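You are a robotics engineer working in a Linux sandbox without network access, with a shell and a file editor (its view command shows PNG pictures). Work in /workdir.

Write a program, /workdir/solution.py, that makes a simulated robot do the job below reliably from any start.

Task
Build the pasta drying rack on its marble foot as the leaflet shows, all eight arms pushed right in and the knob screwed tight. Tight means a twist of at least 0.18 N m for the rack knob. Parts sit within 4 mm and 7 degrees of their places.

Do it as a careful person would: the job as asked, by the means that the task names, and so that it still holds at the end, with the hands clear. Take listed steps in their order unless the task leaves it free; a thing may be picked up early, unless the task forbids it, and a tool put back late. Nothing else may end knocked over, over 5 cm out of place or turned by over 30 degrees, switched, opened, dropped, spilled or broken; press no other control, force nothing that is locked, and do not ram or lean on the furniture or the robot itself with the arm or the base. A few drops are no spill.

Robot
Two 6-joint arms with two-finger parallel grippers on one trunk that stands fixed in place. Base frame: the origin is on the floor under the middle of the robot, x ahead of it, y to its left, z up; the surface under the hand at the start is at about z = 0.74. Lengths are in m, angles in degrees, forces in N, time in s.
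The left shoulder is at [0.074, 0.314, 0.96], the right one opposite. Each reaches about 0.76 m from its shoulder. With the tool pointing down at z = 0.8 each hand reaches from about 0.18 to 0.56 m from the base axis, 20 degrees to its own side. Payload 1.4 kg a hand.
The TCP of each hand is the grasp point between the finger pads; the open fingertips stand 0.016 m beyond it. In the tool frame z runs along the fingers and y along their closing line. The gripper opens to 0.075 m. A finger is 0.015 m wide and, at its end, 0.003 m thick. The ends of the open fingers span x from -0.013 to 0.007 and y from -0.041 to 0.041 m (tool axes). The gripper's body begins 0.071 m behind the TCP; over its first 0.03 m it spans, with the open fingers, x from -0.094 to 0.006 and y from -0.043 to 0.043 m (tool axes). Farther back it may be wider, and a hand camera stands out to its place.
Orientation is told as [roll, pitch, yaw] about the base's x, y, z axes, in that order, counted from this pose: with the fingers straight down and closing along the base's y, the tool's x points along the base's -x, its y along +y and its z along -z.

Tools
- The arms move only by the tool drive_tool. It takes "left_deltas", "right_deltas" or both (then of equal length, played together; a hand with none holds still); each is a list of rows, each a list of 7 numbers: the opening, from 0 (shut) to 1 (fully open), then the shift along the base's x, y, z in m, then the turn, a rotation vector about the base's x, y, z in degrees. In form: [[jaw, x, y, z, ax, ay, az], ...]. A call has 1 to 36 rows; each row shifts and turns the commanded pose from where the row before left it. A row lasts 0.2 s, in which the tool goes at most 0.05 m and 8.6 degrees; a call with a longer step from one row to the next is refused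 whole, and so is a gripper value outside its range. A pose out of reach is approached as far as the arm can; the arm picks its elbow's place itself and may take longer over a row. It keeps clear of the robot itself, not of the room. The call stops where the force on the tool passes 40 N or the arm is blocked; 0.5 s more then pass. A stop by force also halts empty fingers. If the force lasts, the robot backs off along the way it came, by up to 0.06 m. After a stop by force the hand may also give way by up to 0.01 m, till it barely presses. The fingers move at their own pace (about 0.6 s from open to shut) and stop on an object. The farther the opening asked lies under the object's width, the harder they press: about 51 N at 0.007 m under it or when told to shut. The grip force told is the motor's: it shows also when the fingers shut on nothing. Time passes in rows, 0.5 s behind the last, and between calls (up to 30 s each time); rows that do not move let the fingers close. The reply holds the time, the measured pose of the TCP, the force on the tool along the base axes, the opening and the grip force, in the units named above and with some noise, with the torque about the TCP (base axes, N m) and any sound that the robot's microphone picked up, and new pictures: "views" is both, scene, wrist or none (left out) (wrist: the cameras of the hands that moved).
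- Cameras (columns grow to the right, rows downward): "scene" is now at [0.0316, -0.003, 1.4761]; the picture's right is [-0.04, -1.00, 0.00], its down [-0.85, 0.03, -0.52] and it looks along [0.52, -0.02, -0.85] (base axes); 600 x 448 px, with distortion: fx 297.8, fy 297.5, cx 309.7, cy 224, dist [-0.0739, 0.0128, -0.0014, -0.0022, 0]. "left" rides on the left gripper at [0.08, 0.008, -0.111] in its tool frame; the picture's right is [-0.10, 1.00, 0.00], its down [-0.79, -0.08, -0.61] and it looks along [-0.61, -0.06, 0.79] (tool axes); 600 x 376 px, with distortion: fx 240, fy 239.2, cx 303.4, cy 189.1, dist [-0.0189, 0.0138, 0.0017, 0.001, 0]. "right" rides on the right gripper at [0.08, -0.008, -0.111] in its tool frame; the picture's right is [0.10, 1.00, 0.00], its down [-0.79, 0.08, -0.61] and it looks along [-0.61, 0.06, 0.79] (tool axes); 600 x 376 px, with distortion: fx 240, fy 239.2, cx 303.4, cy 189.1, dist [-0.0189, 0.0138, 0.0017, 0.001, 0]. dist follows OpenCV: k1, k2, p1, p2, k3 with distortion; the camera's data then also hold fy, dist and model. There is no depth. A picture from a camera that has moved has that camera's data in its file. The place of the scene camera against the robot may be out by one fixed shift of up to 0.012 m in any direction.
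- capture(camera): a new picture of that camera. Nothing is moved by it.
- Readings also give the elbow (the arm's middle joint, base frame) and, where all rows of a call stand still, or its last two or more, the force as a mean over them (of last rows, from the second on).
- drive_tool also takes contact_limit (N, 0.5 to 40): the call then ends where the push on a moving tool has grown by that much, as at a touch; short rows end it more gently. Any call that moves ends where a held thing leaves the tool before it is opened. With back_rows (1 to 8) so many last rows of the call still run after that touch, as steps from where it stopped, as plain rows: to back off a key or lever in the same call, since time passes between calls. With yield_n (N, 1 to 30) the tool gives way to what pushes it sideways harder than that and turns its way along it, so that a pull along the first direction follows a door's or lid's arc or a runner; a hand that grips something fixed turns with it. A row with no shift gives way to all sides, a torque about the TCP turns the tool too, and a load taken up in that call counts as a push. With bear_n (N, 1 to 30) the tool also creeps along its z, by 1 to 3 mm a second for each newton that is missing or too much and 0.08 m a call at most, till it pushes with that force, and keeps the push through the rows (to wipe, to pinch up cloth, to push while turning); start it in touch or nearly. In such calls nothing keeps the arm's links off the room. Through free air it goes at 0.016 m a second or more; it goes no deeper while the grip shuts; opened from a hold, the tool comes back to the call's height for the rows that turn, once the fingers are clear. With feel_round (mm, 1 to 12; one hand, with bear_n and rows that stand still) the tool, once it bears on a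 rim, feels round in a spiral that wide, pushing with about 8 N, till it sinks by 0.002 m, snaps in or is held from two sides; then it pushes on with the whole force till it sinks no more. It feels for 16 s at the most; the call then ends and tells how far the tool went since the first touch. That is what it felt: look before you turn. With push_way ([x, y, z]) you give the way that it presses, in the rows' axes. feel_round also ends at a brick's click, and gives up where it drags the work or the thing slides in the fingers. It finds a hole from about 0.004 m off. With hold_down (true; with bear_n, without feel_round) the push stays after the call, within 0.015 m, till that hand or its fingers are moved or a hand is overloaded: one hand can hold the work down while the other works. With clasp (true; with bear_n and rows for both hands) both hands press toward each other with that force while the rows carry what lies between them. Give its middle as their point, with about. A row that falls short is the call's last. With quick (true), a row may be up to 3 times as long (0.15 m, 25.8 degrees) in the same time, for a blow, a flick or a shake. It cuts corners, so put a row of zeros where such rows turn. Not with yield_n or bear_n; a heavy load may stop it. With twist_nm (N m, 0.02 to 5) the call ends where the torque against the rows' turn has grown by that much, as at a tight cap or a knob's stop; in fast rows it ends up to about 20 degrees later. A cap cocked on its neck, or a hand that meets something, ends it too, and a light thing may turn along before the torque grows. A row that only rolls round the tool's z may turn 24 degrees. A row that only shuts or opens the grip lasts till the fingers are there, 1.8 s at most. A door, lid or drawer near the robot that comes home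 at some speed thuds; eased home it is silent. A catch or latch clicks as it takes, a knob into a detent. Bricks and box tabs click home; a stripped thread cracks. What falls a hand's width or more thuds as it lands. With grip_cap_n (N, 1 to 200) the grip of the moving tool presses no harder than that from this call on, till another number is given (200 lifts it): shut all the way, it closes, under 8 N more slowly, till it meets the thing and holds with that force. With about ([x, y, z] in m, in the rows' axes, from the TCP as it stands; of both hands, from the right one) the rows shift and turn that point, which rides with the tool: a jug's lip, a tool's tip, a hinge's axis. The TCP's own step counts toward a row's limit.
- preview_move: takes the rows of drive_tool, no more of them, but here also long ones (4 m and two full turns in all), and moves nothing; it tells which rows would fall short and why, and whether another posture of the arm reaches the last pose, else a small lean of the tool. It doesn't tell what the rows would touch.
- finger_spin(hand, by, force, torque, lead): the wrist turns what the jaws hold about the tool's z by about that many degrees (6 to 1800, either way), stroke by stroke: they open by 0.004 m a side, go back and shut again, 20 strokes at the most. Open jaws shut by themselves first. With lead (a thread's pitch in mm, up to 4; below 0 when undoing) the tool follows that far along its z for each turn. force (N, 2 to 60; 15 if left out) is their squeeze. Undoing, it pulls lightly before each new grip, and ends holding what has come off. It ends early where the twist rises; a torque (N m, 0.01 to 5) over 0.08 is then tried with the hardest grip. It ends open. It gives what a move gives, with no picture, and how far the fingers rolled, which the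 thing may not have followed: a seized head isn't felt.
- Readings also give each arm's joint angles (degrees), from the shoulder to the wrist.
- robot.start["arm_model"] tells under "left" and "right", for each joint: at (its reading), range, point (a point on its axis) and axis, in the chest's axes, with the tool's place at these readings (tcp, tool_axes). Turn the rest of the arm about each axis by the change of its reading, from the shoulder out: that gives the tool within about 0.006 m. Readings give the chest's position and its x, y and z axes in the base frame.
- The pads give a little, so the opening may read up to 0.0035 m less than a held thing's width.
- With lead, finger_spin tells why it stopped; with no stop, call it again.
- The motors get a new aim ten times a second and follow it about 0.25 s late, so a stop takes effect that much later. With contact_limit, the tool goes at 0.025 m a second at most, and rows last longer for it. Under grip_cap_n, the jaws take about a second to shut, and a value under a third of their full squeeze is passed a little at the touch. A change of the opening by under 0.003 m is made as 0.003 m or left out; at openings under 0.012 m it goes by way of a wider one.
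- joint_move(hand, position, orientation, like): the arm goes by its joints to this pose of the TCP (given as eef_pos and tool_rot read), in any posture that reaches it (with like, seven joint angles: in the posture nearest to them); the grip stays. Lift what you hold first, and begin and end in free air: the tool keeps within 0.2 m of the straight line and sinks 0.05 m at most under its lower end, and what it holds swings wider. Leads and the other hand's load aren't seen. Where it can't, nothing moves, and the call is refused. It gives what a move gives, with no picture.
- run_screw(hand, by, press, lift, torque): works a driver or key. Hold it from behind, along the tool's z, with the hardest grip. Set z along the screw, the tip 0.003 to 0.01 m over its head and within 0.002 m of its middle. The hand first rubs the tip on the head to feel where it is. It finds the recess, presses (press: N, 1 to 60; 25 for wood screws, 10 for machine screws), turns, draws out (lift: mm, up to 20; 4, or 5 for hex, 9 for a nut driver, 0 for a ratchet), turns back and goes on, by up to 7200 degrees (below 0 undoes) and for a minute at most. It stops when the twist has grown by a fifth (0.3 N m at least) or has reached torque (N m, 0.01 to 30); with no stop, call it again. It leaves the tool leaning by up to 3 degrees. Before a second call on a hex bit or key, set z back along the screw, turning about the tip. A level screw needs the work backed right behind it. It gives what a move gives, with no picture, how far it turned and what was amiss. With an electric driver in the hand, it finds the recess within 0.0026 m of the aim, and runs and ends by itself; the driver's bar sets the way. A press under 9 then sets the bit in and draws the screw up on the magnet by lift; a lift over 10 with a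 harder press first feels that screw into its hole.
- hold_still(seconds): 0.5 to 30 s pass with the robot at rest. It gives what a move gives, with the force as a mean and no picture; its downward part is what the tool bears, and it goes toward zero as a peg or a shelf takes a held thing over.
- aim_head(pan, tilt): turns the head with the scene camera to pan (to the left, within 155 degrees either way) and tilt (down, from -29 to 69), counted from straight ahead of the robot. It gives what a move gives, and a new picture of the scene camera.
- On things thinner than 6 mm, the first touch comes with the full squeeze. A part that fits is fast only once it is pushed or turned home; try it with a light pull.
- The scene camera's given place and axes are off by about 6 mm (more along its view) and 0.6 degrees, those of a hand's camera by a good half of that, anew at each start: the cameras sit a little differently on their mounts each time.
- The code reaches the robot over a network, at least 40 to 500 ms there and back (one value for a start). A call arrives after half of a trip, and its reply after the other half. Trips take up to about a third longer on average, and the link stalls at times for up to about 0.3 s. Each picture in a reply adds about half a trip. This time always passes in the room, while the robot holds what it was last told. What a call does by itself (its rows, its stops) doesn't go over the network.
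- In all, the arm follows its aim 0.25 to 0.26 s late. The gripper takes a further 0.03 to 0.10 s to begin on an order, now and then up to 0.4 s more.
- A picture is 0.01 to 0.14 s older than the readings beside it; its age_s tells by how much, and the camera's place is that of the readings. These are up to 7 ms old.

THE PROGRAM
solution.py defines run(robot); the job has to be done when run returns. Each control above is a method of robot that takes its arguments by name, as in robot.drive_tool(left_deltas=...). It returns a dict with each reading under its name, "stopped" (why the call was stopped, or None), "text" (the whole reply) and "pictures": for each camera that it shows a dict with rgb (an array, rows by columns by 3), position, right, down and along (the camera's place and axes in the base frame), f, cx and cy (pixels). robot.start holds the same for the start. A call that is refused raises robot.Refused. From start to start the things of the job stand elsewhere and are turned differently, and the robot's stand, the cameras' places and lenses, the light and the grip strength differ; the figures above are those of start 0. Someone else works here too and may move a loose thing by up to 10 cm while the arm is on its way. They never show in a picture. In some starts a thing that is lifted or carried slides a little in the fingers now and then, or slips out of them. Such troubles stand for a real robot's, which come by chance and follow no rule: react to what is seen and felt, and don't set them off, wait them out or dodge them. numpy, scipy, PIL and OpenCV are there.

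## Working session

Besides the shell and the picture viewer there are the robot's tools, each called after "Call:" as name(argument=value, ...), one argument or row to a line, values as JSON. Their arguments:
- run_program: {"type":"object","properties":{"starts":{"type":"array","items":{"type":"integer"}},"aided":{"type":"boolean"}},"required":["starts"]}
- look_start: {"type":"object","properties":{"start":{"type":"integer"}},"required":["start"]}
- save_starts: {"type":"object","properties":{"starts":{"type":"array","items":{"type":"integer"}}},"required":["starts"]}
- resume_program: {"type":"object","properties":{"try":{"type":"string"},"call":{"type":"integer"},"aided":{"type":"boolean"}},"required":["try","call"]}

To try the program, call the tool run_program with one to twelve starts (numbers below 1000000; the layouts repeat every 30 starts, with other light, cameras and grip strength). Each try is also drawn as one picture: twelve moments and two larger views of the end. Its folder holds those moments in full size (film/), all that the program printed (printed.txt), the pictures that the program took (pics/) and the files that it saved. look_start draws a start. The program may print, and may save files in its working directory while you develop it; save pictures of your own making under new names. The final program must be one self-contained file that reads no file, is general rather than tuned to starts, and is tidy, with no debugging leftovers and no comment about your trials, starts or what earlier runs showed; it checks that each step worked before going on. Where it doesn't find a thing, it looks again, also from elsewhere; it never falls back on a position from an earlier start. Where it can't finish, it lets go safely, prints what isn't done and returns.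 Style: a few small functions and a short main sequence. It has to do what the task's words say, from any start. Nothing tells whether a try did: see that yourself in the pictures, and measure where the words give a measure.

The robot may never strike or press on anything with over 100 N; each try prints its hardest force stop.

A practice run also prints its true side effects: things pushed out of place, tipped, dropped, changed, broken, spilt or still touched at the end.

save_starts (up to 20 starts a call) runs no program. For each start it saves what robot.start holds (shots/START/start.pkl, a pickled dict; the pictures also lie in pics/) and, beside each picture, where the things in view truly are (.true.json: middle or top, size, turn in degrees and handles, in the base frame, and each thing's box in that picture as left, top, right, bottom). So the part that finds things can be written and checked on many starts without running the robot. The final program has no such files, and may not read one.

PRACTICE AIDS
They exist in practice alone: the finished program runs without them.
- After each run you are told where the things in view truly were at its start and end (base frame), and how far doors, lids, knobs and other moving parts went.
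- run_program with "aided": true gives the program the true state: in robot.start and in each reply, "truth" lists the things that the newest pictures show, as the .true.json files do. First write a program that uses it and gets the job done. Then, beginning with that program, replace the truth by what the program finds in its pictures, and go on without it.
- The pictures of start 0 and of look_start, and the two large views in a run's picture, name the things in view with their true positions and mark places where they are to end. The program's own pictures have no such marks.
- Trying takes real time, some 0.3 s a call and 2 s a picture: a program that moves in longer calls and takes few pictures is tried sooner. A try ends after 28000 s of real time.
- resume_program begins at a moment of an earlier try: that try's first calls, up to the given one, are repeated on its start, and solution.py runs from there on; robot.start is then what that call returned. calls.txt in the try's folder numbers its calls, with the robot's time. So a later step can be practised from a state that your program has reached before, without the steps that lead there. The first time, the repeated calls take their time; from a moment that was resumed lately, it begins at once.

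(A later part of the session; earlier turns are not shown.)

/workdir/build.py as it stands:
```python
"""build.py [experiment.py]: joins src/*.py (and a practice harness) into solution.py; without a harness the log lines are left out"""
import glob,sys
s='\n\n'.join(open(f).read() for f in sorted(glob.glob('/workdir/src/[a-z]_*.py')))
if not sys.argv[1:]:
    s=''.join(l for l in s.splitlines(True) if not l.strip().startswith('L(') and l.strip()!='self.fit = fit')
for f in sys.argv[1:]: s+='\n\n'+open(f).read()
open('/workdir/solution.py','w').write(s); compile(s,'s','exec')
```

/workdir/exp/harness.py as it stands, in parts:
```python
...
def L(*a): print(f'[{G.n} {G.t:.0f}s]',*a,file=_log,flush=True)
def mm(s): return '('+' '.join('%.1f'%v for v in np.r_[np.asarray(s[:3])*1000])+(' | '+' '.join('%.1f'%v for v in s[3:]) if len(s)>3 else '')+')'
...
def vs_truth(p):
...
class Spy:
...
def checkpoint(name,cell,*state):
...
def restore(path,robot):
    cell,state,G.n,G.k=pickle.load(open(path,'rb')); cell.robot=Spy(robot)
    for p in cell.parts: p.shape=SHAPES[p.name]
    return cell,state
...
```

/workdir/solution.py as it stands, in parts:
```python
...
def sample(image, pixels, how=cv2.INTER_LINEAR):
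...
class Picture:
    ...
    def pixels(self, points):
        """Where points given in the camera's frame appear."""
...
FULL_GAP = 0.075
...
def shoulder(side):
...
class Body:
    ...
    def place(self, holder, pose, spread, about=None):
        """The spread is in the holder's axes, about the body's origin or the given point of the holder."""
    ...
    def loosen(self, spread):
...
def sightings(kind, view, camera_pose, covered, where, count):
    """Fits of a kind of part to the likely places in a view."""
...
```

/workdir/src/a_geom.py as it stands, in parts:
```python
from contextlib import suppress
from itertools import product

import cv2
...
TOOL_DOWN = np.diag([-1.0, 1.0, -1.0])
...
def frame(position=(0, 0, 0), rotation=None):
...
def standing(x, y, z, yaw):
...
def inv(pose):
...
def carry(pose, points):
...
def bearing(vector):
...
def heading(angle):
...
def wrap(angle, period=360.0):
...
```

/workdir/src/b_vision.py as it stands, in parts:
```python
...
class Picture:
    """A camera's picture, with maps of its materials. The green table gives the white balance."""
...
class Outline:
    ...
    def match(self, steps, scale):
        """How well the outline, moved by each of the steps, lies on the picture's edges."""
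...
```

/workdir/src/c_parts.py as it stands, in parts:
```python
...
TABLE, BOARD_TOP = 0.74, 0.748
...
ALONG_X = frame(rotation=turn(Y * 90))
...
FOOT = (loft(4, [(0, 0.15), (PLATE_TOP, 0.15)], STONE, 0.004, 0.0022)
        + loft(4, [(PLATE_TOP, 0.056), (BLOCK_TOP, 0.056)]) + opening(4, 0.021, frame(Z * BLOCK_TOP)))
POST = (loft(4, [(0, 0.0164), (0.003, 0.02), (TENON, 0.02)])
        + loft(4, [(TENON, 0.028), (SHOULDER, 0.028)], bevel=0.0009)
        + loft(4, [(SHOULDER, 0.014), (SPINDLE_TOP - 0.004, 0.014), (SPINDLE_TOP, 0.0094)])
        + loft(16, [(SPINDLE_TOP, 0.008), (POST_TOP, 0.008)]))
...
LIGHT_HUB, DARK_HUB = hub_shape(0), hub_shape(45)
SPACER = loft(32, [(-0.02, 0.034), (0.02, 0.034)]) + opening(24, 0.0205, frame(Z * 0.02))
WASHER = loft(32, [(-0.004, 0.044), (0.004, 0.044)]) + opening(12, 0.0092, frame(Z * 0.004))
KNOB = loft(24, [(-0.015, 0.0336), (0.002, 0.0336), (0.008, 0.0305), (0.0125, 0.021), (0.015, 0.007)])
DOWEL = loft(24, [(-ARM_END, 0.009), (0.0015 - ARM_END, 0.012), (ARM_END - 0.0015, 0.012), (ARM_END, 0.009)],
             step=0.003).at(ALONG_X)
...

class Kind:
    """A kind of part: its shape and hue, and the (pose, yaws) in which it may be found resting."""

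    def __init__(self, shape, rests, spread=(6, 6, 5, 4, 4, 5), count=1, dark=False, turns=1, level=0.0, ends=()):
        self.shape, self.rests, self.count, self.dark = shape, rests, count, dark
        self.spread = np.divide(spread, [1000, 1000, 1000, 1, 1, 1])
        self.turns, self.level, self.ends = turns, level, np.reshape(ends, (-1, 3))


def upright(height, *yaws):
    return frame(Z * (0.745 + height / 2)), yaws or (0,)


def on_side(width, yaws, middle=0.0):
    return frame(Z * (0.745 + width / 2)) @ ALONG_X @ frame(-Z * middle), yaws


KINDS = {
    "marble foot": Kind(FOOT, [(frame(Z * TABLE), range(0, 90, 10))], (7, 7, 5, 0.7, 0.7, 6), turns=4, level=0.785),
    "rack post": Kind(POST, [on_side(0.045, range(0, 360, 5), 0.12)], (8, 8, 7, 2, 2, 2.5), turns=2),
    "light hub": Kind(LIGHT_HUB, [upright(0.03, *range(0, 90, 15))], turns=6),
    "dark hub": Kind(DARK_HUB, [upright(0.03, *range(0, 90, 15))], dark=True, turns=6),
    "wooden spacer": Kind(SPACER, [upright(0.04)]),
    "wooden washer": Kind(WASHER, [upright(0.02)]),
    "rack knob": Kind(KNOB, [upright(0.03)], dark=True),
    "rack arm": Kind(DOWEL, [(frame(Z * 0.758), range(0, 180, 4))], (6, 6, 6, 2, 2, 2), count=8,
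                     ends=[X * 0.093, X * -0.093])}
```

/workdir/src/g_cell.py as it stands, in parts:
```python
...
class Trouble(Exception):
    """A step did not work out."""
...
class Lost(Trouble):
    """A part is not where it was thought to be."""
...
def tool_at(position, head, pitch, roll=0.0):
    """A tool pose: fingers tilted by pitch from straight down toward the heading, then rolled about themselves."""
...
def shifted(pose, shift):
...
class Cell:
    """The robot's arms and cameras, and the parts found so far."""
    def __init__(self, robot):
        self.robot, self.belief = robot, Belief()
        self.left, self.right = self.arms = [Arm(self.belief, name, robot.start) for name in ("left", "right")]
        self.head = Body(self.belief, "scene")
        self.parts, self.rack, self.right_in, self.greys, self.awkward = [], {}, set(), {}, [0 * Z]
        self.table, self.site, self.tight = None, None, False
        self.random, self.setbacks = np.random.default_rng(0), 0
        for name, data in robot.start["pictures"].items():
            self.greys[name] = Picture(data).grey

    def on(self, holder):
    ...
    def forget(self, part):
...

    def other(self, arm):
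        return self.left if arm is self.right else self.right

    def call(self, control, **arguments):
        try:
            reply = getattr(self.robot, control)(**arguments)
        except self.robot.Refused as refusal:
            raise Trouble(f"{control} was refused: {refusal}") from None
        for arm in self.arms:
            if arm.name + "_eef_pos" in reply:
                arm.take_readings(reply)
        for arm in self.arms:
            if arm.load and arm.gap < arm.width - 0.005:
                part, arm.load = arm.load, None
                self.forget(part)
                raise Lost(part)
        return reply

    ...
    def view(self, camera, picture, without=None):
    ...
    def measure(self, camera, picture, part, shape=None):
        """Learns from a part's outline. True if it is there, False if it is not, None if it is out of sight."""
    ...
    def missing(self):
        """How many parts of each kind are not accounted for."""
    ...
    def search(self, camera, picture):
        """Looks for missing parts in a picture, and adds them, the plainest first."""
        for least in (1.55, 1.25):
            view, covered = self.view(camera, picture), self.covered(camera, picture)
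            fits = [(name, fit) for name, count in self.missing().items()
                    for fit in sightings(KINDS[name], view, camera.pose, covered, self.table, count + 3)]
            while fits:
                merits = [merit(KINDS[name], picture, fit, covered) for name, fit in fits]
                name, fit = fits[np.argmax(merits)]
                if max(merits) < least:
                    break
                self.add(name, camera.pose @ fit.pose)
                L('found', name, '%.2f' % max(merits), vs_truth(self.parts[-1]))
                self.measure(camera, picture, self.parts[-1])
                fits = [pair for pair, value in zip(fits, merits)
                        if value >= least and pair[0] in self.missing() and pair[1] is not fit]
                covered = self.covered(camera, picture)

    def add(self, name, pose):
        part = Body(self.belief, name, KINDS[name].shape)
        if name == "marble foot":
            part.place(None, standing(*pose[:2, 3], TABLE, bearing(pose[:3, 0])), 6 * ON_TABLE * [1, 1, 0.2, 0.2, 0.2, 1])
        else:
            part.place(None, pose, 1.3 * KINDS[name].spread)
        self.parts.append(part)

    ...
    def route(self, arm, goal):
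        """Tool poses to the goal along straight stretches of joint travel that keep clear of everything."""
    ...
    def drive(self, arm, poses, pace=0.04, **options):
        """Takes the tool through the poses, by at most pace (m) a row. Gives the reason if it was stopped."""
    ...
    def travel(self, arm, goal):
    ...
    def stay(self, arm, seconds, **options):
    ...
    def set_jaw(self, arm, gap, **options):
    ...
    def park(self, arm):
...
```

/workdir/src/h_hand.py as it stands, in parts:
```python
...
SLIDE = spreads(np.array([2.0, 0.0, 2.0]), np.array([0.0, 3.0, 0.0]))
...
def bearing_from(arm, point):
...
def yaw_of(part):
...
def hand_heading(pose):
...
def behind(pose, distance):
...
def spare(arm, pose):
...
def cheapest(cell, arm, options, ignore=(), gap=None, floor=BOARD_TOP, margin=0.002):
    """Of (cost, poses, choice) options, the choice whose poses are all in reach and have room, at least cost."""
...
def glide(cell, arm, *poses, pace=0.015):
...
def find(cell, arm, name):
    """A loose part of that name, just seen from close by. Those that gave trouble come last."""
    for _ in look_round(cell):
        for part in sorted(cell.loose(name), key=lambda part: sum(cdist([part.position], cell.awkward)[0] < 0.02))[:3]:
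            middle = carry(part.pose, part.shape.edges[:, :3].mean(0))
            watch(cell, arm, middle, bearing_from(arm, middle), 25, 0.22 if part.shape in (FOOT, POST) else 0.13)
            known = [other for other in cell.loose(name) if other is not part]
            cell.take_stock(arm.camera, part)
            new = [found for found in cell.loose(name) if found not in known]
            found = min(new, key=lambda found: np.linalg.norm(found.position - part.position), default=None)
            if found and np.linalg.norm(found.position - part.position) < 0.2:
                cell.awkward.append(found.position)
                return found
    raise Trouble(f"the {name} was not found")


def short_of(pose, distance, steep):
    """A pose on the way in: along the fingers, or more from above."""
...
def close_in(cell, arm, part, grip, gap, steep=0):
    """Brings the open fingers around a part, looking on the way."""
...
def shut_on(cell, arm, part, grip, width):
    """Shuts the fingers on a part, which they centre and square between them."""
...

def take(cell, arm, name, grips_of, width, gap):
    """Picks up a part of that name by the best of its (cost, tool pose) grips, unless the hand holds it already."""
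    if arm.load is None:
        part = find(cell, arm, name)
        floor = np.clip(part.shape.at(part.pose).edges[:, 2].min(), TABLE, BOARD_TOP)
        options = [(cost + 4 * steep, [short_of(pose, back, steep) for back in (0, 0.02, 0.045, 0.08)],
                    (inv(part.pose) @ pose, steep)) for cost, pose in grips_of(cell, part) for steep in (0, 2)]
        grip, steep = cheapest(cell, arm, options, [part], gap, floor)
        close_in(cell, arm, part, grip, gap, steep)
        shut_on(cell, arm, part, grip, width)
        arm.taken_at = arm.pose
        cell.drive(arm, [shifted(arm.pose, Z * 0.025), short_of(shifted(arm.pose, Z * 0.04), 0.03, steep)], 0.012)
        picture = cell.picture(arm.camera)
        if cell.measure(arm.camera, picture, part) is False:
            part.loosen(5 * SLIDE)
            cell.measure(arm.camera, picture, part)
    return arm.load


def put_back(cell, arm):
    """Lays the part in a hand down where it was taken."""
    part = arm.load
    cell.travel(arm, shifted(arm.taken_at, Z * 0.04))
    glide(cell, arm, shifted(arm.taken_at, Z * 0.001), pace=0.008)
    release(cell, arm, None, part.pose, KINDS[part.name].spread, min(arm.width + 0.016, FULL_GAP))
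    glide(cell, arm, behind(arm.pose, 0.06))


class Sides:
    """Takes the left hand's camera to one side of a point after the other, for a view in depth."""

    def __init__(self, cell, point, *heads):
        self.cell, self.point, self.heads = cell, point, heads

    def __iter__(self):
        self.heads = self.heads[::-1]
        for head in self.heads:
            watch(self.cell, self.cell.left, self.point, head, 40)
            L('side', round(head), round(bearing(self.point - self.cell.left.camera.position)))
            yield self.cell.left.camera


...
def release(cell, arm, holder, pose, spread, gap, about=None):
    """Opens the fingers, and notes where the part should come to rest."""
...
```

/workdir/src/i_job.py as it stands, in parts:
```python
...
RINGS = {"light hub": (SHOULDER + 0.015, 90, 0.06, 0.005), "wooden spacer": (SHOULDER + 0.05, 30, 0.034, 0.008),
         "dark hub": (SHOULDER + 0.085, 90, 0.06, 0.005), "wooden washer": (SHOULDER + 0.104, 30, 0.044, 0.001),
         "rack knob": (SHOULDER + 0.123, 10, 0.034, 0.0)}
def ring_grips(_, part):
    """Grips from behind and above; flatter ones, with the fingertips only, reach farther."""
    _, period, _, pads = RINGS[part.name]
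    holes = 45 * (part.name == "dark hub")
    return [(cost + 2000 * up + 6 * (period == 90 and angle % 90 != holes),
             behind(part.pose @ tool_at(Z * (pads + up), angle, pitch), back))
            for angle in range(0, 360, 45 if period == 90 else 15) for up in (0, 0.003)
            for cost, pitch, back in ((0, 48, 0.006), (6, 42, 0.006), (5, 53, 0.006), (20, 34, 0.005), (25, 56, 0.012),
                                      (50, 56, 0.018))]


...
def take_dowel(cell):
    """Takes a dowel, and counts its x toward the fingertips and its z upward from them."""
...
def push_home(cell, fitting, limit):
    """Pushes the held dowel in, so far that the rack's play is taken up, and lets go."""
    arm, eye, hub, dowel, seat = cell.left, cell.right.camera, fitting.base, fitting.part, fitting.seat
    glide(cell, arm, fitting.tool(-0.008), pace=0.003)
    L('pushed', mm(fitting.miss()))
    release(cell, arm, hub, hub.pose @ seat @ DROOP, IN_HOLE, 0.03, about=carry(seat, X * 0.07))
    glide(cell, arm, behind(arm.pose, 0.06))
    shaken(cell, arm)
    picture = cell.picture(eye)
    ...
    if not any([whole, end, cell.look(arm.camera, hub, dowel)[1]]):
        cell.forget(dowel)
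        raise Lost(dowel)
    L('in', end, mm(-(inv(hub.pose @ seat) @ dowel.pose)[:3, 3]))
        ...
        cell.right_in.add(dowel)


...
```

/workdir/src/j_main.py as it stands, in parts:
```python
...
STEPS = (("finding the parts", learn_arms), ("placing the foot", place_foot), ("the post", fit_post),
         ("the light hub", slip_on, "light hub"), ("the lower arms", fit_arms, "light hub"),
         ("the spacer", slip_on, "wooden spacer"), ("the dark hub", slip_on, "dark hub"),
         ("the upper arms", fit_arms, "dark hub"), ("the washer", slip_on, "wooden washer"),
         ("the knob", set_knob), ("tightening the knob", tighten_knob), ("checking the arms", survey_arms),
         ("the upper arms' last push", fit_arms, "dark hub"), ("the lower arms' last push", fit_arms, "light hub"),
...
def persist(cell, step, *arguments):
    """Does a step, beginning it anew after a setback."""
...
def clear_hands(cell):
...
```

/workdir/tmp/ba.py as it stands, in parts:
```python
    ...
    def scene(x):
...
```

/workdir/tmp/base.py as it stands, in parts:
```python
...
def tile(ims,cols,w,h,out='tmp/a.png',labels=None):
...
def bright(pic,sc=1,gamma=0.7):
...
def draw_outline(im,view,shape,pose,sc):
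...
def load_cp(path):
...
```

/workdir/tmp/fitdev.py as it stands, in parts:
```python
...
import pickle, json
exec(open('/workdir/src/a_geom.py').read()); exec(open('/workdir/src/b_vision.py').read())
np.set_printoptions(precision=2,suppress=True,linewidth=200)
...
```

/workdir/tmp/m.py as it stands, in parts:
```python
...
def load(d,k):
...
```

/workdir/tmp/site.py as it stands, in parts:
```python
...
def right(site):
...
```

View /workdir/tmp/a.png

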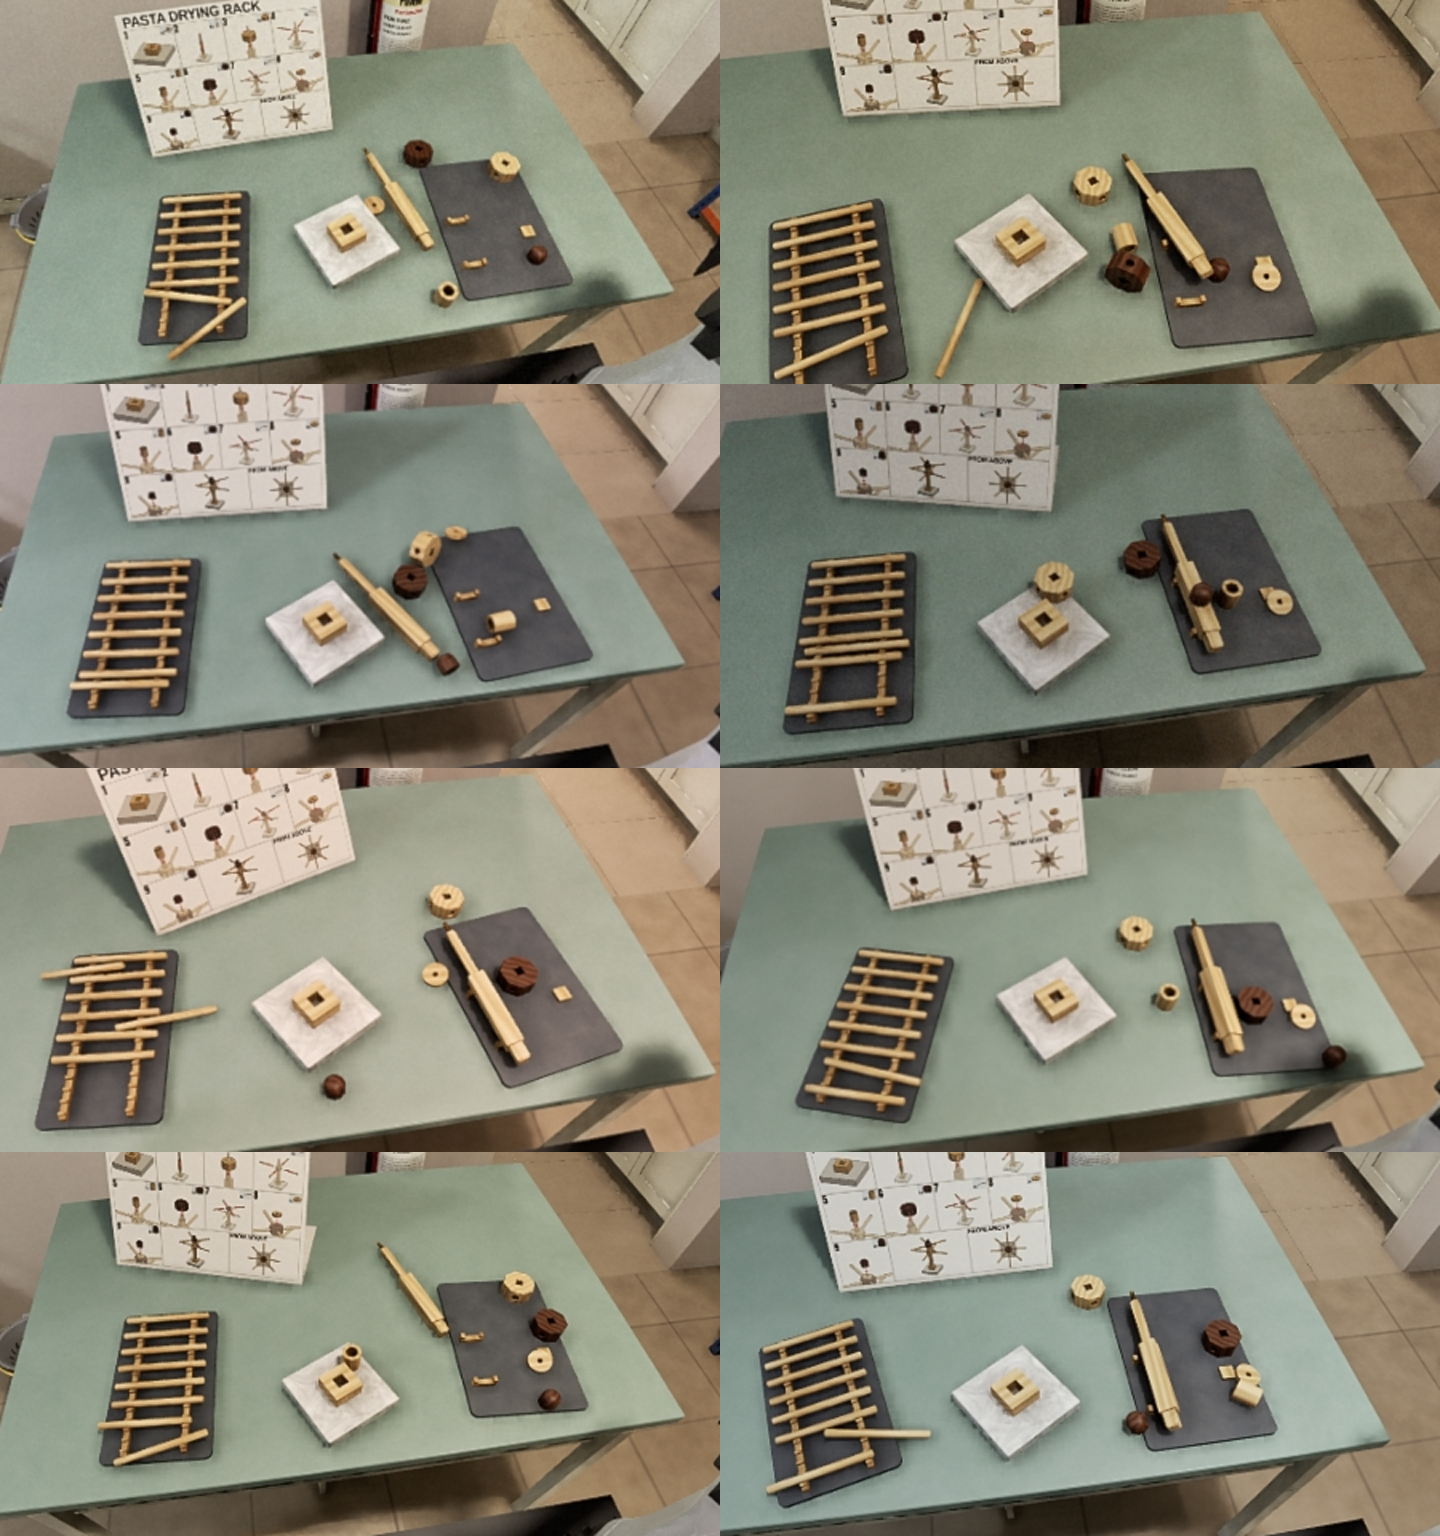

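```bash
cd /workdir && rm -rf src_old5 && cp -r src src_old5 && python3 - <<'EOF'
def sub(p,a,b):
    s=open(p).read(); assert s.count(a)==1,(p,a,s.count(a)); open(p,'w').write(s.replace(a,b))
sub('src/a_geom.py',"from contextlib import suppress\n","from contextlib import suppress\nfrom copy import copy\n")
p='src/c_parts.py'
s=open(p).read(); i=s.index('class Kind:')
s=s[:i]+'''class Kind:
    """A kind of part: its shape and hue, the (pose, yaws) in which it rests, and those in which only a fall leaves it."""

    def __init__(self, shape, rests, falls=(), spread=(6, 6, 5, 4, 4, 5), count=1, dark=False, turns=1, level=0, ends=()):
        self.shape, self.rests, self.falls, self.count, self.dark = shape, rests, list(falls), count, dark
        self.spread = np.divide(spread, [1000, 1000, 1000, 1, 1, 1])
        self.turns, self.level, self.ends = turns, level, np.reshape(ends, (-1, 3))

    def fallen(self):
        """The same kind after a fall, which may leave it askew, toppled or on top of something."""
        kind = copy(self)
        kind.rests = self.rests + self.falls + [(frame(Z * 0.02) @ rest, yaws) for rest, yaws in self.rests]
        kind.spread, kind.turns = self.spread * [1, 1, 1.3, 2, 2, 1.6], 6 if self.falls else self.turns
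        return kind


def upright(height, *yaws):
    return frame(Z * (0.745 + height / 2)), yaws or (0,)


def on_side(width, yaws, middle=0.0, spin=0):
    return frame(Z * (0.745 + width / 2)) @ ALONG_X @ standing(0, 0, -middle, spin), yaws


HUB_RESTS = [upright(0.03, *range(0, 90, 15))], [on_side(0.06, range(-60, 120, 20), spin=spin) for spin in (0, 45)]
KINDS = {
    "marble foot": Kind(FOOT, [(frame(Z * TABLE), range(0, 90, 10))], spread=(7, 7, 5, 0.7, 0.7, 6), turns=4, level=0.785),
    "rack post": Kind(POST, [on_side(0.045, range(0, 360, 5), 0.12)], spread=(8, 8, 7, 2, 2, 2.5), turns=2),
    "light hub": Kind(LIGHT_HUB, *HUB_RESTS, turns=6),
    "dark hub": Kind(DARK_HUB, *HUB_RESTS, dark=True, turns=6),
    "wooden spacer": Kind(SPACER, [upright(0.04)], [on_side(0.034, range(-60, 120, 30))]),
    "wooden washer": Kind(WASHER, [upright(0.02)]),
    "rack knob": Kind(KNOB, [upright(0.03)], [on_side(0.034, range(0, 360, 45)), (frame(Z * 0.76, TOOL_DOWN), [0])],
                      dark=True),
    "rack arm": Kind(DOWEL, [(frame(Z * 0.758), range(0, 180, 4))], spread=(6, 6, 6, 2, 2, 2), count=8,
                     ends=[X * 0.093, X * -0.093])}
'''
open(p,'w').write(s)
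p='src/g_cell.py'
sub(p,"        self.table, self.site, self.tight = None, None, False\n","        self.kinds, self.table, self.site, self.tight = dict(KINDS), None, None, False\n")
sub(p,'''    def other(self, arm):''','''    def mislay(self, part):
        """Forgets a part that has fallen, and seeks its kind in more poses from now on."""
        self.forget(part)
        self.kinds[part.name] = KINDS[part.name].fallen()

    def other(self, arm):''')
sub(p,'''                part, arm.load = arm.load, None
                self.forget(part)''','''                part, arm.load = arm.load, None
                self.mislay(part)''')
sub(p,"sightings(KINDS[name], view","sightings(self.kinds[name], view")
sub(p,"part.place(None, pose, 1.3 * KINDS[name].spread)","part.place(None, pose, 1.3 * self.kinds[name].spread)")
p='src/h_hand.py'
sub(p,'''    raise Trouble(f"the {name} was not found")''','''    cell.kinds[name] = KINDS[name].fallen()
    raise Trouble(f"the {name} was not found")''')
s=open(p).read(); i=s.index('def take(cell'); j=s.index('class Sides')
s=s[:i]+'''def pick_up(cell, arm, part, grips, width, gap):
    """Lifts a part by the best of its (cost, tool pose) grips, and looks how it sits in the fingers."""
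    floor = np.clip(part.shape.at(part.pose).edges[:, 2].min(), TABLE, BOARD_TOP)
    options = [(cost + 4 * steep, [short_of(pose, back, steep) for back in (0, 0.02, 0.045, 0.08)],
                (inv(part.pose) @ pose, steep)) for cost, pose in grips for steep in (0, 2)]
    grip, steep = cheapest(cell, arm, options, [part], gap, floor)
    close_in(cell, arm, part, grip, gap, steep)
    shut_on(cell, arm, part, grip, width)
    arm.taken_at = arm.pose
    cell.drive(arm, [shifted(arm.pose, Z * 0.025), short_of(shifted(arm.pose, Z * 0.04), 0.03, steep)], 0.012)
    picture = cell.picture(arm.camera)
    if cell.measure(arm.camera, picture, part) is False:
        part.loosen(5 * SLIDE)
        cell.measure(arm.camera, picture, part)


def put_down(cell, arm, pose):
    """Lets go of the part in a hand, with the tool at that pose."""
    part = arm.load
    cell.travel(arm, shifted(pose, Z * 0.04))
    glide(cell, arm, shifted(pose, Z * 0.001), pace=0.008)
    release(cell, arm, None, part.pose, KINDS[part.name].spread, min(arm.width + 0.016, FULL_GAP))
    glide(cell, arm, behind(arm.pose, 0.06))


def handy_places(cell, arm, picture, pitch):
    """Options for laying the held part on bare table in easy reach, its top pointing away from the arm."""
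    bare, held = cv2.erode(picture.table, np.ones((11, 11))), inv(arm.pose) @ arm.load.pose
    for far, swing, aside in product(np.arange(0.3, 0.56, 0.03), range(-60, 61, 6), range(-90, 91, 30)):
        pose = tool_at(shoulder(arm.side) + far * heading(swing), swing + aside, pitch)
        points = carry(pose @ held, arm.load.shape.edges[::9, :3])
        pose = shifted(pose, Z * (TABLE + 0.004 - points[:, 2].min()))
        free = sample(bare, picture.pixels(carry(inv(cell.head.pose), points * [1, 1, 0] + Z * TABLE))).mean()
        askew = abs(wrap(bearing((pose @ held)[:3, 2]) - swing)) if arm.load.shape is POST else abs(aside)
        yield 400 * (1 - free) + 200 * abs(far - 0.37) + askew / 6, [pose, shifted(pose, Z * 0.04)], pose


def rearrange(cell, arm, part, width, gap):
    """Moves a part that lies badly to a handier place. A toppled ring is tipped toward upright on the way."""
    cell.park(arm)
    picture = cell.picture(cell.head)
    middle, axis = carry(part.pose, Z * 0.11 * (part.shape is POST)), part.pose[:3, 0 if part.shape is DOWEL else 2]
    heads = bearing(axis) + np.array([0, 180]) if abs(axis[2]) < 0.8 else yaw_of(part) + np.arange(0, 360, 45)
    pick_up(cell, arm, part, [(pitch + 2000 * up + 50 * (heading(head) @ axis < -0.6), tool_at(middle + Z * up, head, pitch))
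                              for head in heads for pitch in (-12, 0, 12, 25, 40) for up in (0.003, 0.007, 0.011)], width, gap)
    fingers = arm.taken_at[:3, 2]
    pitch = np.degrees(np.arcsin(fingers @ heading(hand_heading(arm.taken_at))))
    toppled = part.shape not in (POST, DOWEL) and axis[2] < 0.8
    put_down(cell, arm, cheapest(cell, arm, handy_places(cell, arm, picture, 52 if toppled else pitch), [part], floor=TABLE))
    cell.mislay(part)


def take(cell, arm, name, grips_of, width, gap):
    """Finds and picks up a part of that name, unless the hand holds it already."""
    if arm.load is None:
        part = find(cell, arm, name)
        try:
            pick_up(cell, arm, part, grips_of(cell, part), width, gap)
        except OutOfReach:
            if cell.setbacks:
                rearrange(cell, arm, part, width, gap)
            raise
    return arm.load


'''+s[j:]
open(p,'w').write(s)
p='src/i_job.py'
sub(p,'''    _, period, _, pads = RINGS[part.name]
''','''    _, period, _, pads = RINGS[part.name]
    if part.pose[2, 2] < 0.8:
        return []
''')
sub(p,'''        cell.forget(dowel)
        raise Lost(dowel)''','''        cell.mislay(dowel)
        raise Lost(dowel)''')
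sub(p,'''        cell.forget(dowel)
        return''','''        cell.mislay(dowel)
        return''')
p='src/j_main.py'
s=open(p).read(); assert s.count('put_back(cell, arm)')==2; open(p,'w').write(s.replace('put_back(cell, arm)','put_down(cell, arm, arm.taken_at)'))
EOF
cat > exp/drop2.py <<'EOF'
LIMIT=2400
def grab(cell,name):
    if name=='rack arm': return take_dowel(cell)
    if name=='rack post': return take(cell,cell.right,name,post_grips,0.028,0.042)
    w=RINGS[name][2]
    return take(cell,cell.right,name,ring_grips,w,min(w+0.018,FULL_GAP))
def slip(cell,name,share):
    arm=cell.left if name=='rack arm' else cell.right; part=arm.load; foot=cell.rack['marble foot']
    if name=='rack arm': goal=tool_at(foot.position+(0.0,0.15,0.23),-90,45)
    elif name=='rack post': goal=tool_at(foot.position+Z*0.19,bearing_from(arm,foot.position),82)
    else: goal=tool_at(foot.position+Z*0.33,bearing_from(arm,foot.position),48)
    if share:
        way=cell.route(arm,goal); way=way[:int(len(way)*share)+1]; cell.drive(arm,way)
    at=part.position; w=arm.width; arm.load=None; cell.mislay(part)
    cell.set_jaw(arm,min(w+0.008,FULL_GAP)); cell.stay(arm,1.0)
    cell.park(arm); cell.picture(cell.head)
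    L('DROP',name,'share %.2f from'%share,mm(at),'->',[(t['centre'],t['yaw'],t['tilt']) for t in G.truth if t['name']==name])
def topple(cell,name,rng):
    arm=cell.right; part=arm.load
    p=part.position; goal=tool_at((p[0],p[1],0.80),hand_heading(arm.pose),-12)
    for far in (0.33,0.3):
        goal=tool_at(shoulder(-1)*[1,1,0]+far*heading(25)+Z*0.795,25+rng.uniform(-60,60),-12)
        if spare(arm,goal)>2: break
    cell.travel(arm,shifted(goal,Z*0.0)); slip(cell,name,0)
def main(robot):
    cell=Cell(Spy(robot)); rng=np.random.default_rng(int(1e4*abs(robot.start['right_eef_pos'][1])))
    for i in (0,1): persist(cell,STEPS[i][1])
    checkpoint('1',cell)
    for name in ['rack post','rack knob','wooden spacer',rng.choice(['dark hub','light hub']),'wooden washer']:
        try:
            name=str(name); persist(cell,grab,name)
            if name not in('rack post','wooden washer') and rng.random()<0.7: topple(cell,name,rng)
            else: slip(cell,name,rng.uniform(0.1,0.5)*(rng.random()<0.8))
            checkpoint(name.split()[-1],cell)
            p=persist(cell,grab,name); cell.picture(cell.head); L('REGRAB',name,vs_truth(p))
            put_down(cell,cell.right,cell.right.taken_at)
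        except Trouble as e: L('GAVE UP',name,e); clear_hands(cell)
    clear_hands(cell); cell.picture(cell.head); print('done')
EOF
sed -i 's/^    for p in cell.parts: p.shape=SHAPES\[p.name\]$/    for p in cell.parts: p.shape=SHAPES[p.name]\n    cell.kinds={n:KINDS[n].fallen() if hasattr(cell,"kinds") and len(cell.kinds[n].rests)>len(KINDS[n].rests) else KINDS[n] for n in KINDS}/' exp/harness.py
python3 build.py exp/harness.py exp/drop2.py; grep -n "put_back" solution.py; ls runs/038_start314/ runs/038_start314/pics | head -20; cat tmp/base.py
```

```text
runs/038_start314/:
calls.txt
cp_1.pkl
cp_mess.pkl
film
film.png
log.txt
m
pics
printed.txt
raw.pkl
solution.py

runs/038_start314/pics:
000_left.json
000_left.png
000_right.json
000_right.png
000_scene.json
000_scene.png
import sys; sys.path.insert(0,'/workdir')
import pickle, json, time, glob
for f in sorted(glob.glob('/workdir/src/[a-z]_*.py')): exec(compile(open(f).read(),f,'exec'))
from dev import pose as rpose, q6, Kin, Rec
np.set_printoptions(precision=2,suppress=True,linewidth=200)
def tile(ims,cols,w,h,out='tmp/a.png',labels=None):
    T=[]
    for k,im in enumerate(ims):
        s=min(w/im.shape[1],h/im.shape[0]); im=cv2.resize(im,None,fx=s,fy=s,interpolation=cv2.INTER_AREA if s<1 else cv2.INTER_CUBIC)[:h,:w]
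        c=np.zeros((h,w,3),np.uint8); c[:im.shape[0],:im.shape[1]]=im
        if labels: cv2.putText(c,str(labels[k]),(4,16),0,0.5,(0,255,255),1)
        T.append(c)
    while len(T)%cols: T.append(T[0]*0)
    cv2.imwrite(out,np.vstack([np.hstack(T[i:i+cols]) for i in range(0,len(T),cols)]))
def bright(pic,sc=1,gamma=0.7):
    return cv2.resize((255*(pic.rgb[:,:,::-1]/255)**gamma).astype(np.uint8),None,fx=sc,fy=sc,interpolation=cv2.INTER_CUBIC)
def draw_balls(im,pic,B,sc):
    B=moved(B,inv(pic.pose)); m=np.zeros(im.shape[:2],np.uint8)
    for b in B:
        if b[2]<b[3]+0.005 or np.abs(b[:2]/b[2]).max()>1.7: continue
        d=unit(b[:3]); u=unit(np.cross(d,X)); v=np.cross(d,u); a=np.linspace(0,6.28,16)[:,None]
        cv2.fillPoly(m,[((pic.pixels(b[:3]+b[3]*(u*np.cos(a)+v*np.sin(a)))+0.5)*sc).astype(np.int32)],1)
    cv2.drawContours(im,cv2.findContours(m,cv2.RETR_LIST,cv2.CHAIN_APPROX_NONE)[0],-1,(0,0,255),1)
    return im
def draw_outline(im,view,shape,pose,sc):
    o=Outline(view,shape,pose,np.eye(6)*1e-3)
    if not len(o): return o.pixels
    off,sure,drop=o.offsets(2)
    for p,d,s in zip(o.pixels,off-0.84*drop,sure):
        cv2.circle(im,tuple(np.round(((p+0.5)*sc-0.5)*16).astype(int)),int(5*sc+4),(255,0,0) if abs(d)<0.8 and s>0.3 else (0,0,255),-1,cv2.LINE_AA,4)
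    return o.pixels
def true_pose(t):
    T=standing(*t['centre'],t['yaw'])
    if t['name']=='rack post': T=T@frame((0,0,0),turn(X*-90))@frame(-Z*0.1415)
    if t['name']=='marble foot': T=T@frame(-Z*0.026)
    return T
import types
def load_cp(path):
    m=types.ModuleType('sol'); sys.modules['sol']=m
    for k,v in list(globals().items()):
        if isinstance(v,type): setattr(m,k,v)
    return pickle.load(open(path,'rb'))
def mm(s): return '('+' '.join('%.1f'%v for v in np.r_[np.asarray(s[:3])*1000])+(' | '+' '.join('%.1f'%v for v in s[3:]) if len(s)>3 else '')+')'
def named(cell,n): return [p for p in cell.parts if p.name==n]
```

```bash
cd /workdir && cat > tmp/fallen.py <<'EOF'
exec(open('/workdir/tmp/base.py').read())
SH={n:k.shape for n,k in KINDS.items()}
def L(*a): pass
def vs_truth(p): return ''
ims=[]
for d in sorted(glob.glob('runs/038_start*')):
    cell,*_=load_cp(d+'/cp_mess.pkl')
    for p in cell.parts: p.shape=SH[p.name]
    cell.kinds={n:k.fallen() for n,k in KINDS.items()}
    f=sorted(glob.glob(d+'/pics/*scene.png'))[-1]
    import os
    js=[j for j in sorted(glob.glob(d+'/pics/*scene.json'))]
    data=json.load(open(js[-1])); data['rgb']=cv2.imread(f)[:,:,::-1]
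    if 'position' not in data: print(data.keys())
    pic=Picture(data,cell.greys['scene']); t=time.time(); known=list(cell.parts); miss=cell.missing()
    cell.search(cell.head,pic); new=[p for p in cell.parts if p not in known]
    print(d,'%.1fs'%(time.time()-t),'missing',cell.missing())
    im=bright(pic,2.0)
    for p in new:
        draw_outline(im,cell.view(cell.head,pic,p),p.shape,inv(cell.head.pose)@p.pose,2.0)
        print('   ',p.name,mm(p.position),'tilt %.0f'%np.degrees(np.arccos(p.pose[2,2])))
    ims.append(im[180:660,260:1080])
tile(ims,2,820,480)
EOF
timeout 500 python3 tmp/fallen.py
```

```text
runs/038_start313 3.1s missing {}
    rack arm (316.7 146.9 752.6) tilt 0
    rack post (408.7 -274.8 766.5) tilt 91
    wooden spacer (304.5 -271.2 781.8) tilt 1
    rack arm (391.8 222.2 753.4) tilt 3
runs/038_start314 5.0s missing {}
    wooden spacer (454.1 -206.3 760.8) tilt 90
    rack arm (324.1 244.0 760.4) tilt 1
    rack post (371.4 -313.6 766.3) tilt 96
    dark hub (388.1 -193.5 772.6) tilt 91
runs/038_start315 3.1s missing {}
    rack post (373.4 -259.6 763.4) tilt 90
    wooden spacer (430.8 -399.4 758.5) tilt 95
    rack arm (410.3 259.0 759.2) tilt 1
    rack arm (382.3 263.9 778.6) tilt 2
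runs/038_start316 3.1s missing {'rack knob': 1}
    rack arm (477.3 223.5 770.9) tilt 2
    rack post (373.4 -336.7 767.4) tilt 89
runs/038_start320 3.8s missing {'wooden spacer': 1, 'rack arm': 1}
    rack arm (475.7 185.4 757.6) tilt 2
    rack post (314.4 -362.0 769.2) tilt 91
runs/038_start322 2.1s missing {}
    rack arm (367.3 206.5 776.6) tilt 1
    rack post (319.8 -381.0 774.2) tilt 90
runs/038_start324 2.8s missing {}
    rack knob (381.1 -482.0 760.7) tilt 1
    rack post (546.7 -328.4 766.7) tilt 91
    rack arm (440.5 238.0 758.6) tilt 2
    wooden washer (455.4 -488.5 769.7) tilt 10
runs/038_start327 3.1s missing {}
    rack post (364.5 -271.5 766.0) tilt 88
    wooden spacer (410.0 -411.0 766.3) tilt 92
    rack arm (456.1 332.0 754.6) tilt 1
```

View /workdir/tmp/a.png

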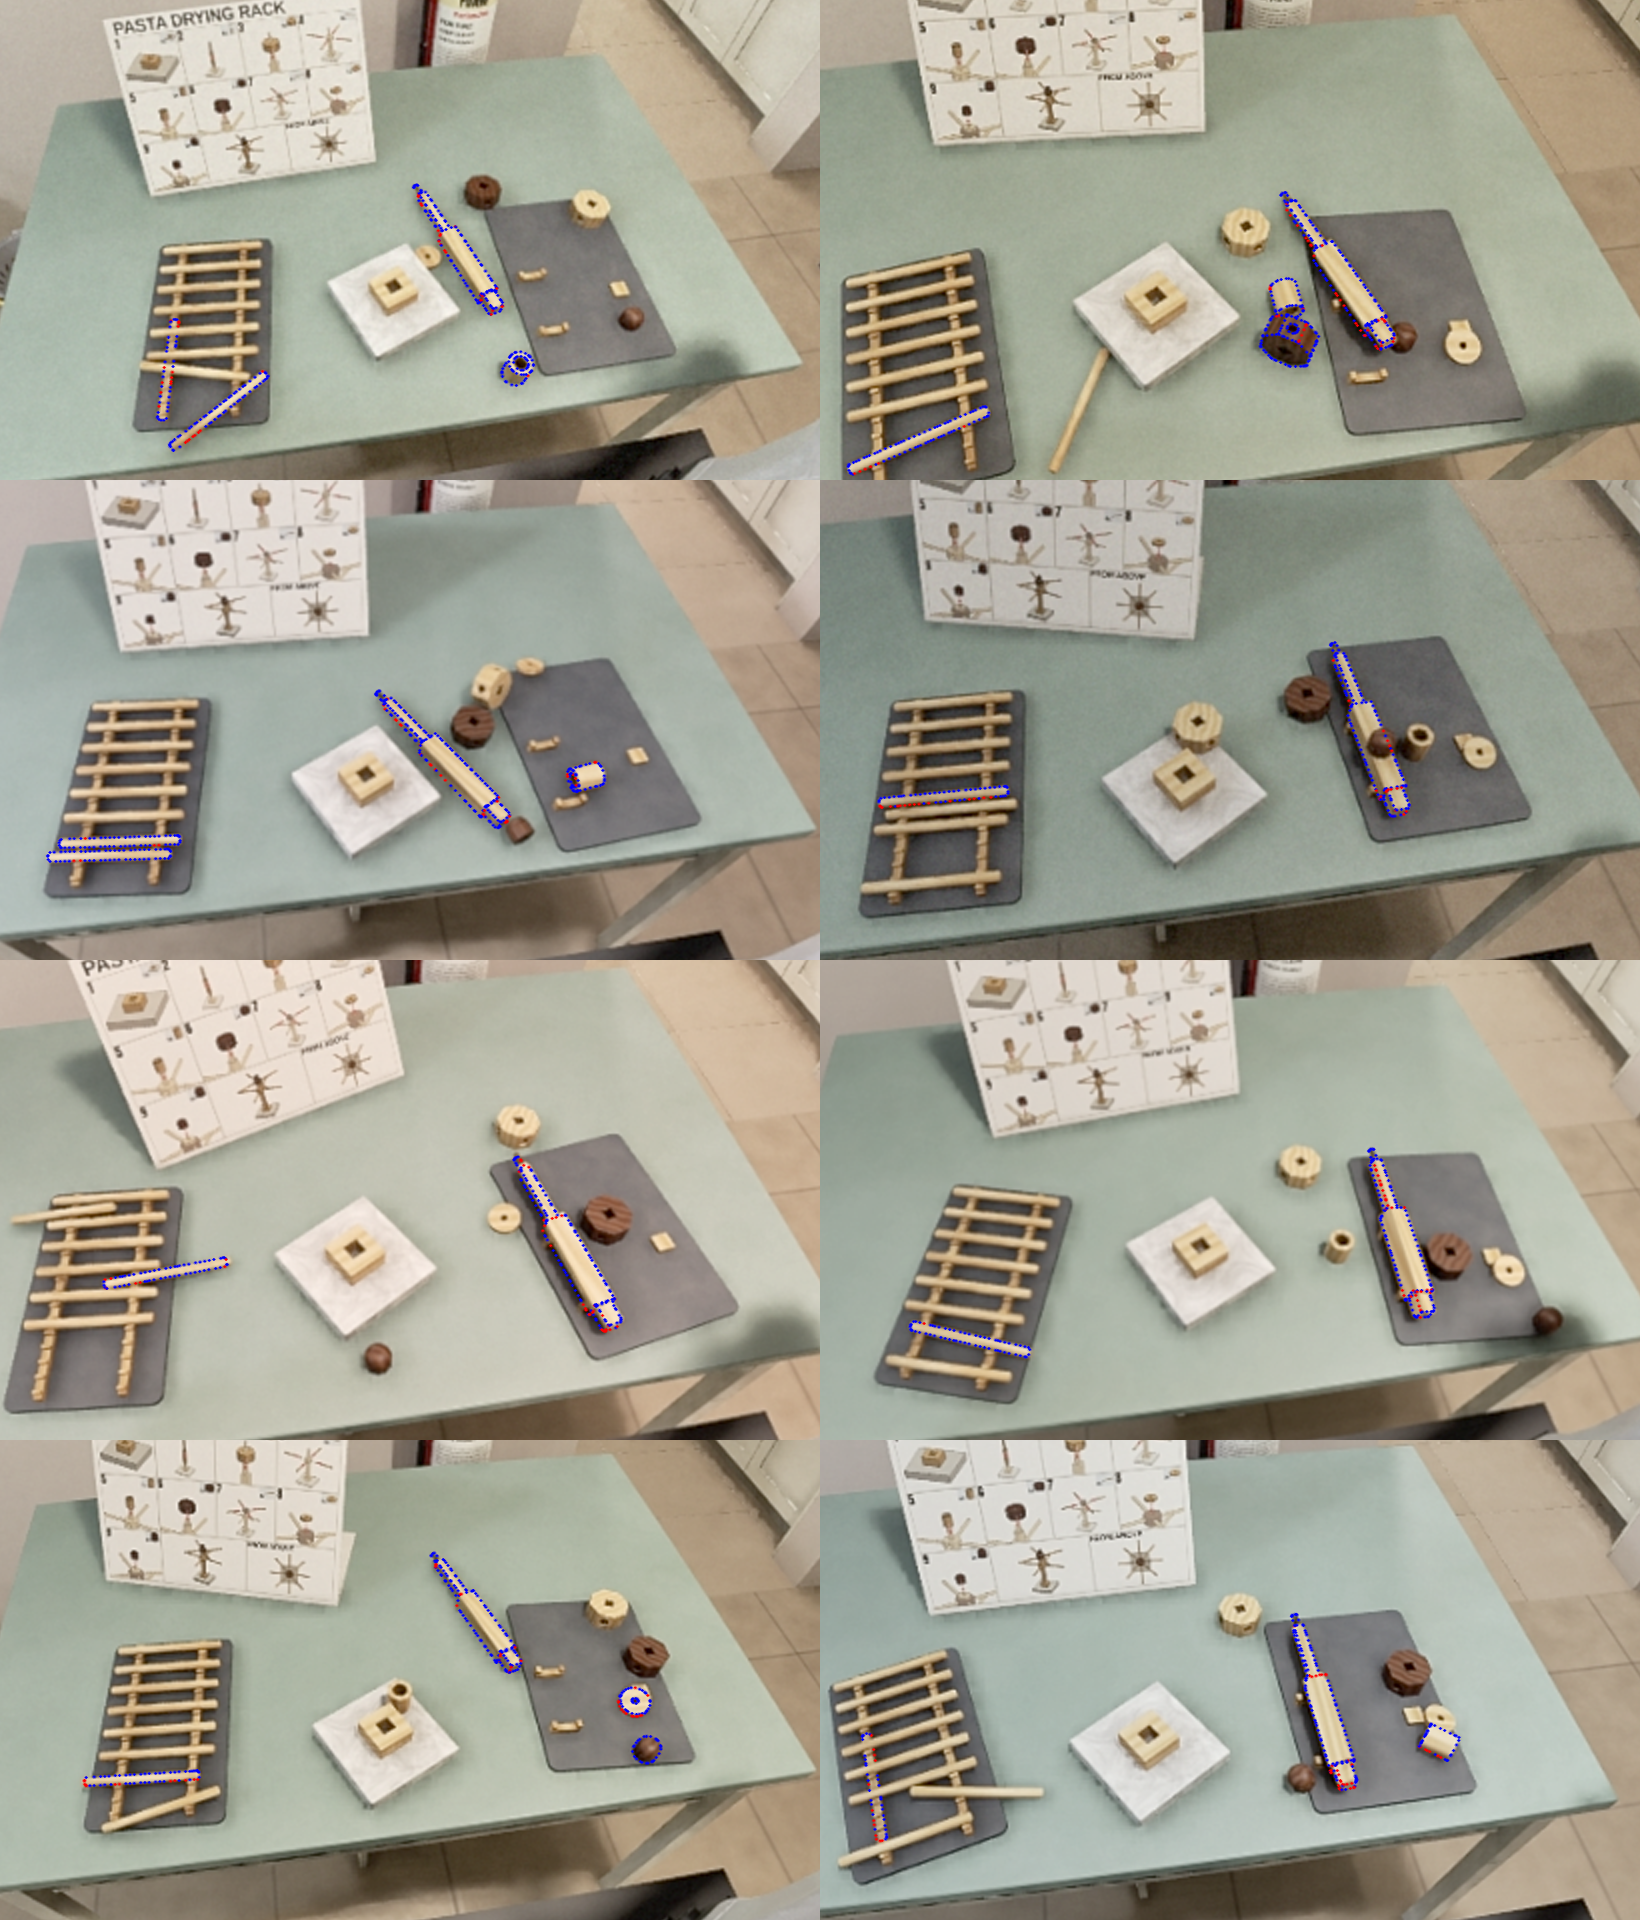

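```bash
cd /workdir && cat > tmp/merits.py <<'EOF'
import re,glob,sys,numpy as np,collections
T=collections.defaultdict(lambda:([],[]))
for d in sorted(sum((glob.glob(f'runs/{r}_start*') for r in sys.argv[1:]),[])):
    ls=open(d+'/log.txt').readlines()
    for i,l in enumerate(ls):
        m=re.match(r'\[(\d+) \d+s\] found ([a-z ]+) ([\d.]+) est-true \(([^)]+)\)',l)
        if m:
            e=np.linalg.norm(np.array(m[4].split(),float)); q=re.search(r'#\d+ (\w+) sees .*: (\w+) q([\d.]+)',ls[i+1])
            T[m[2],'head' if q[1]=='scene' else 'hand'][int(e>32)].append((float(m[3]),float(q[3]),d[5:]+':'+m[1]))
for k,(a,b) in sorted(T.items()):
    print(k,len(a),'true merit',np.percentile([x[0] for x in a],[0,3,10,50]).round(2) if a else '','q',np.percentile([x[1] for x in a],[0,3,10,50]).round(2) if a else '','false',b[:8],len(b))
EOF
python3 tmp/merits.py 033 036 037 038; sed -i "s/^def L(\*a): pass/def L(*a): print('   ',*a)/" tmp/fallen.py; timeout 300 python3 tmp/fallen.py | grep -E "runs|found rack arm"
```

```text
('dark hub', 'hand') 33 true merit [1.31 1.37 1.39 1.56] q [0.72 0.73 0.78 0.85] false [] 0
('dark hub', 'head') 36 true merit [1.66 1.68 1.68 1.74] q [0.81 0.81 0.83 0.88] false [(1.77, 0.92, '037_start324:3'), (1.72, 0.86, '038_start324:3')] 2
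('light hub', 'hand') 34 true merit [1.28 1.33 1.59 1.72] q [0.44 0.74 0.78 0.88] false [] 0
('light hub', 'head') 36 true merit [1.38 1.53 1.6  1.72] q [0.76 0.8  0.82 0.88] false [(1.8, 0.88, '037_start324:3'), (1.81, 0.93, '038_start324:3')] 2
('marble foot', 'hand') 2 true merit [1.62 1.63 1.64 1.72] q [0.73 0.74 0.75 0.82] false [] 0
('marble foot', 'head') 38 true merit [1.41 1.61 1.63 1.72] q [0.81 0.82 0.86 0.9 ] false [] 0
('rack arm', 'hand') 18 true merit [1.29 1.32 1.38 1.6 ] q [0.79 0.79 0.8  0.94] false [(1.33, 0.88, '036_start319:281')] 1
('rack arm', 'head') 292 true merit [1.25 1.39 1.48 1.64] q [0.59 0.7  0.9  0.97] false [(1.57, 0.63, '033_start229:3')] 1
('rack knob', 'hand') 7 true merit [1.4  1.43 1.49 1.61] q [0.81 0.81 0.82 0.9 ] false [] 0
('rack knob', 'head') 38 true merit [1.32 1.39 1.58 1.8 ] q [0.83 0.86 0.95 1.  ] false [] 0
('rack post', 'hand') 1 true merit [1.51 1.51 1.51 1.51] q [0.9 0.9 0.9 0.9] false [] 0
('rack post', 'head') 37 true merit [1.51 1.54 1.66 1.77] q [0.81 0.83 0.84 0.92] false [] 0
('wooden spacer', 'hand') 5 true merit [1.41 1.45 1.55 1.8 ] q [0.9  0.91 0.92 0.96] false [] 0
('wooden spacer', 'head') 38 true merit [1.3  1.34 1.53 1.74] q [0.65 0.72 0.9  0.98] false [] 0
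('wooden washer', 'hand') 7 true merit [1.29 1.29 1.3  1.33] q [0.51 0.55 0.64 0.91] false [] 0
('wooden washer', 'head') 36 true merit [1.3  1.56 1.58 1.76] q [0.76 0.76 0.78 0.82] false [(1.76, 0.77, '037_start324:3'), (1.78, 0.84, '038_start324:3')] 2
    found rack arm 1.77 
    found rack arm 1.25 
runs/038_start313 3.2s missing {}
    found rack arm 1.66 
runs/038_start314 5.0s missing {}
    found rack arm 1.49 
    found rack arm 1.80 
runs/038_start315 3.1s missing {}
    found rack arm 1.98 
runs/038_start316 3.1s missing {'rack knob': 1}
    found rack arm 1.66 
runs/038_start320 3.7s missing {'wooden spacer': 1, 'rack arm': 1}
    found rack arm 1.75 
runs/038_start322 2.1s missing {}
    found rack arm 1.64 
runs/038_start324 2.8s missing {}
    found rack arm 1.31 
runs/038_start327 3.3s missing {}
```

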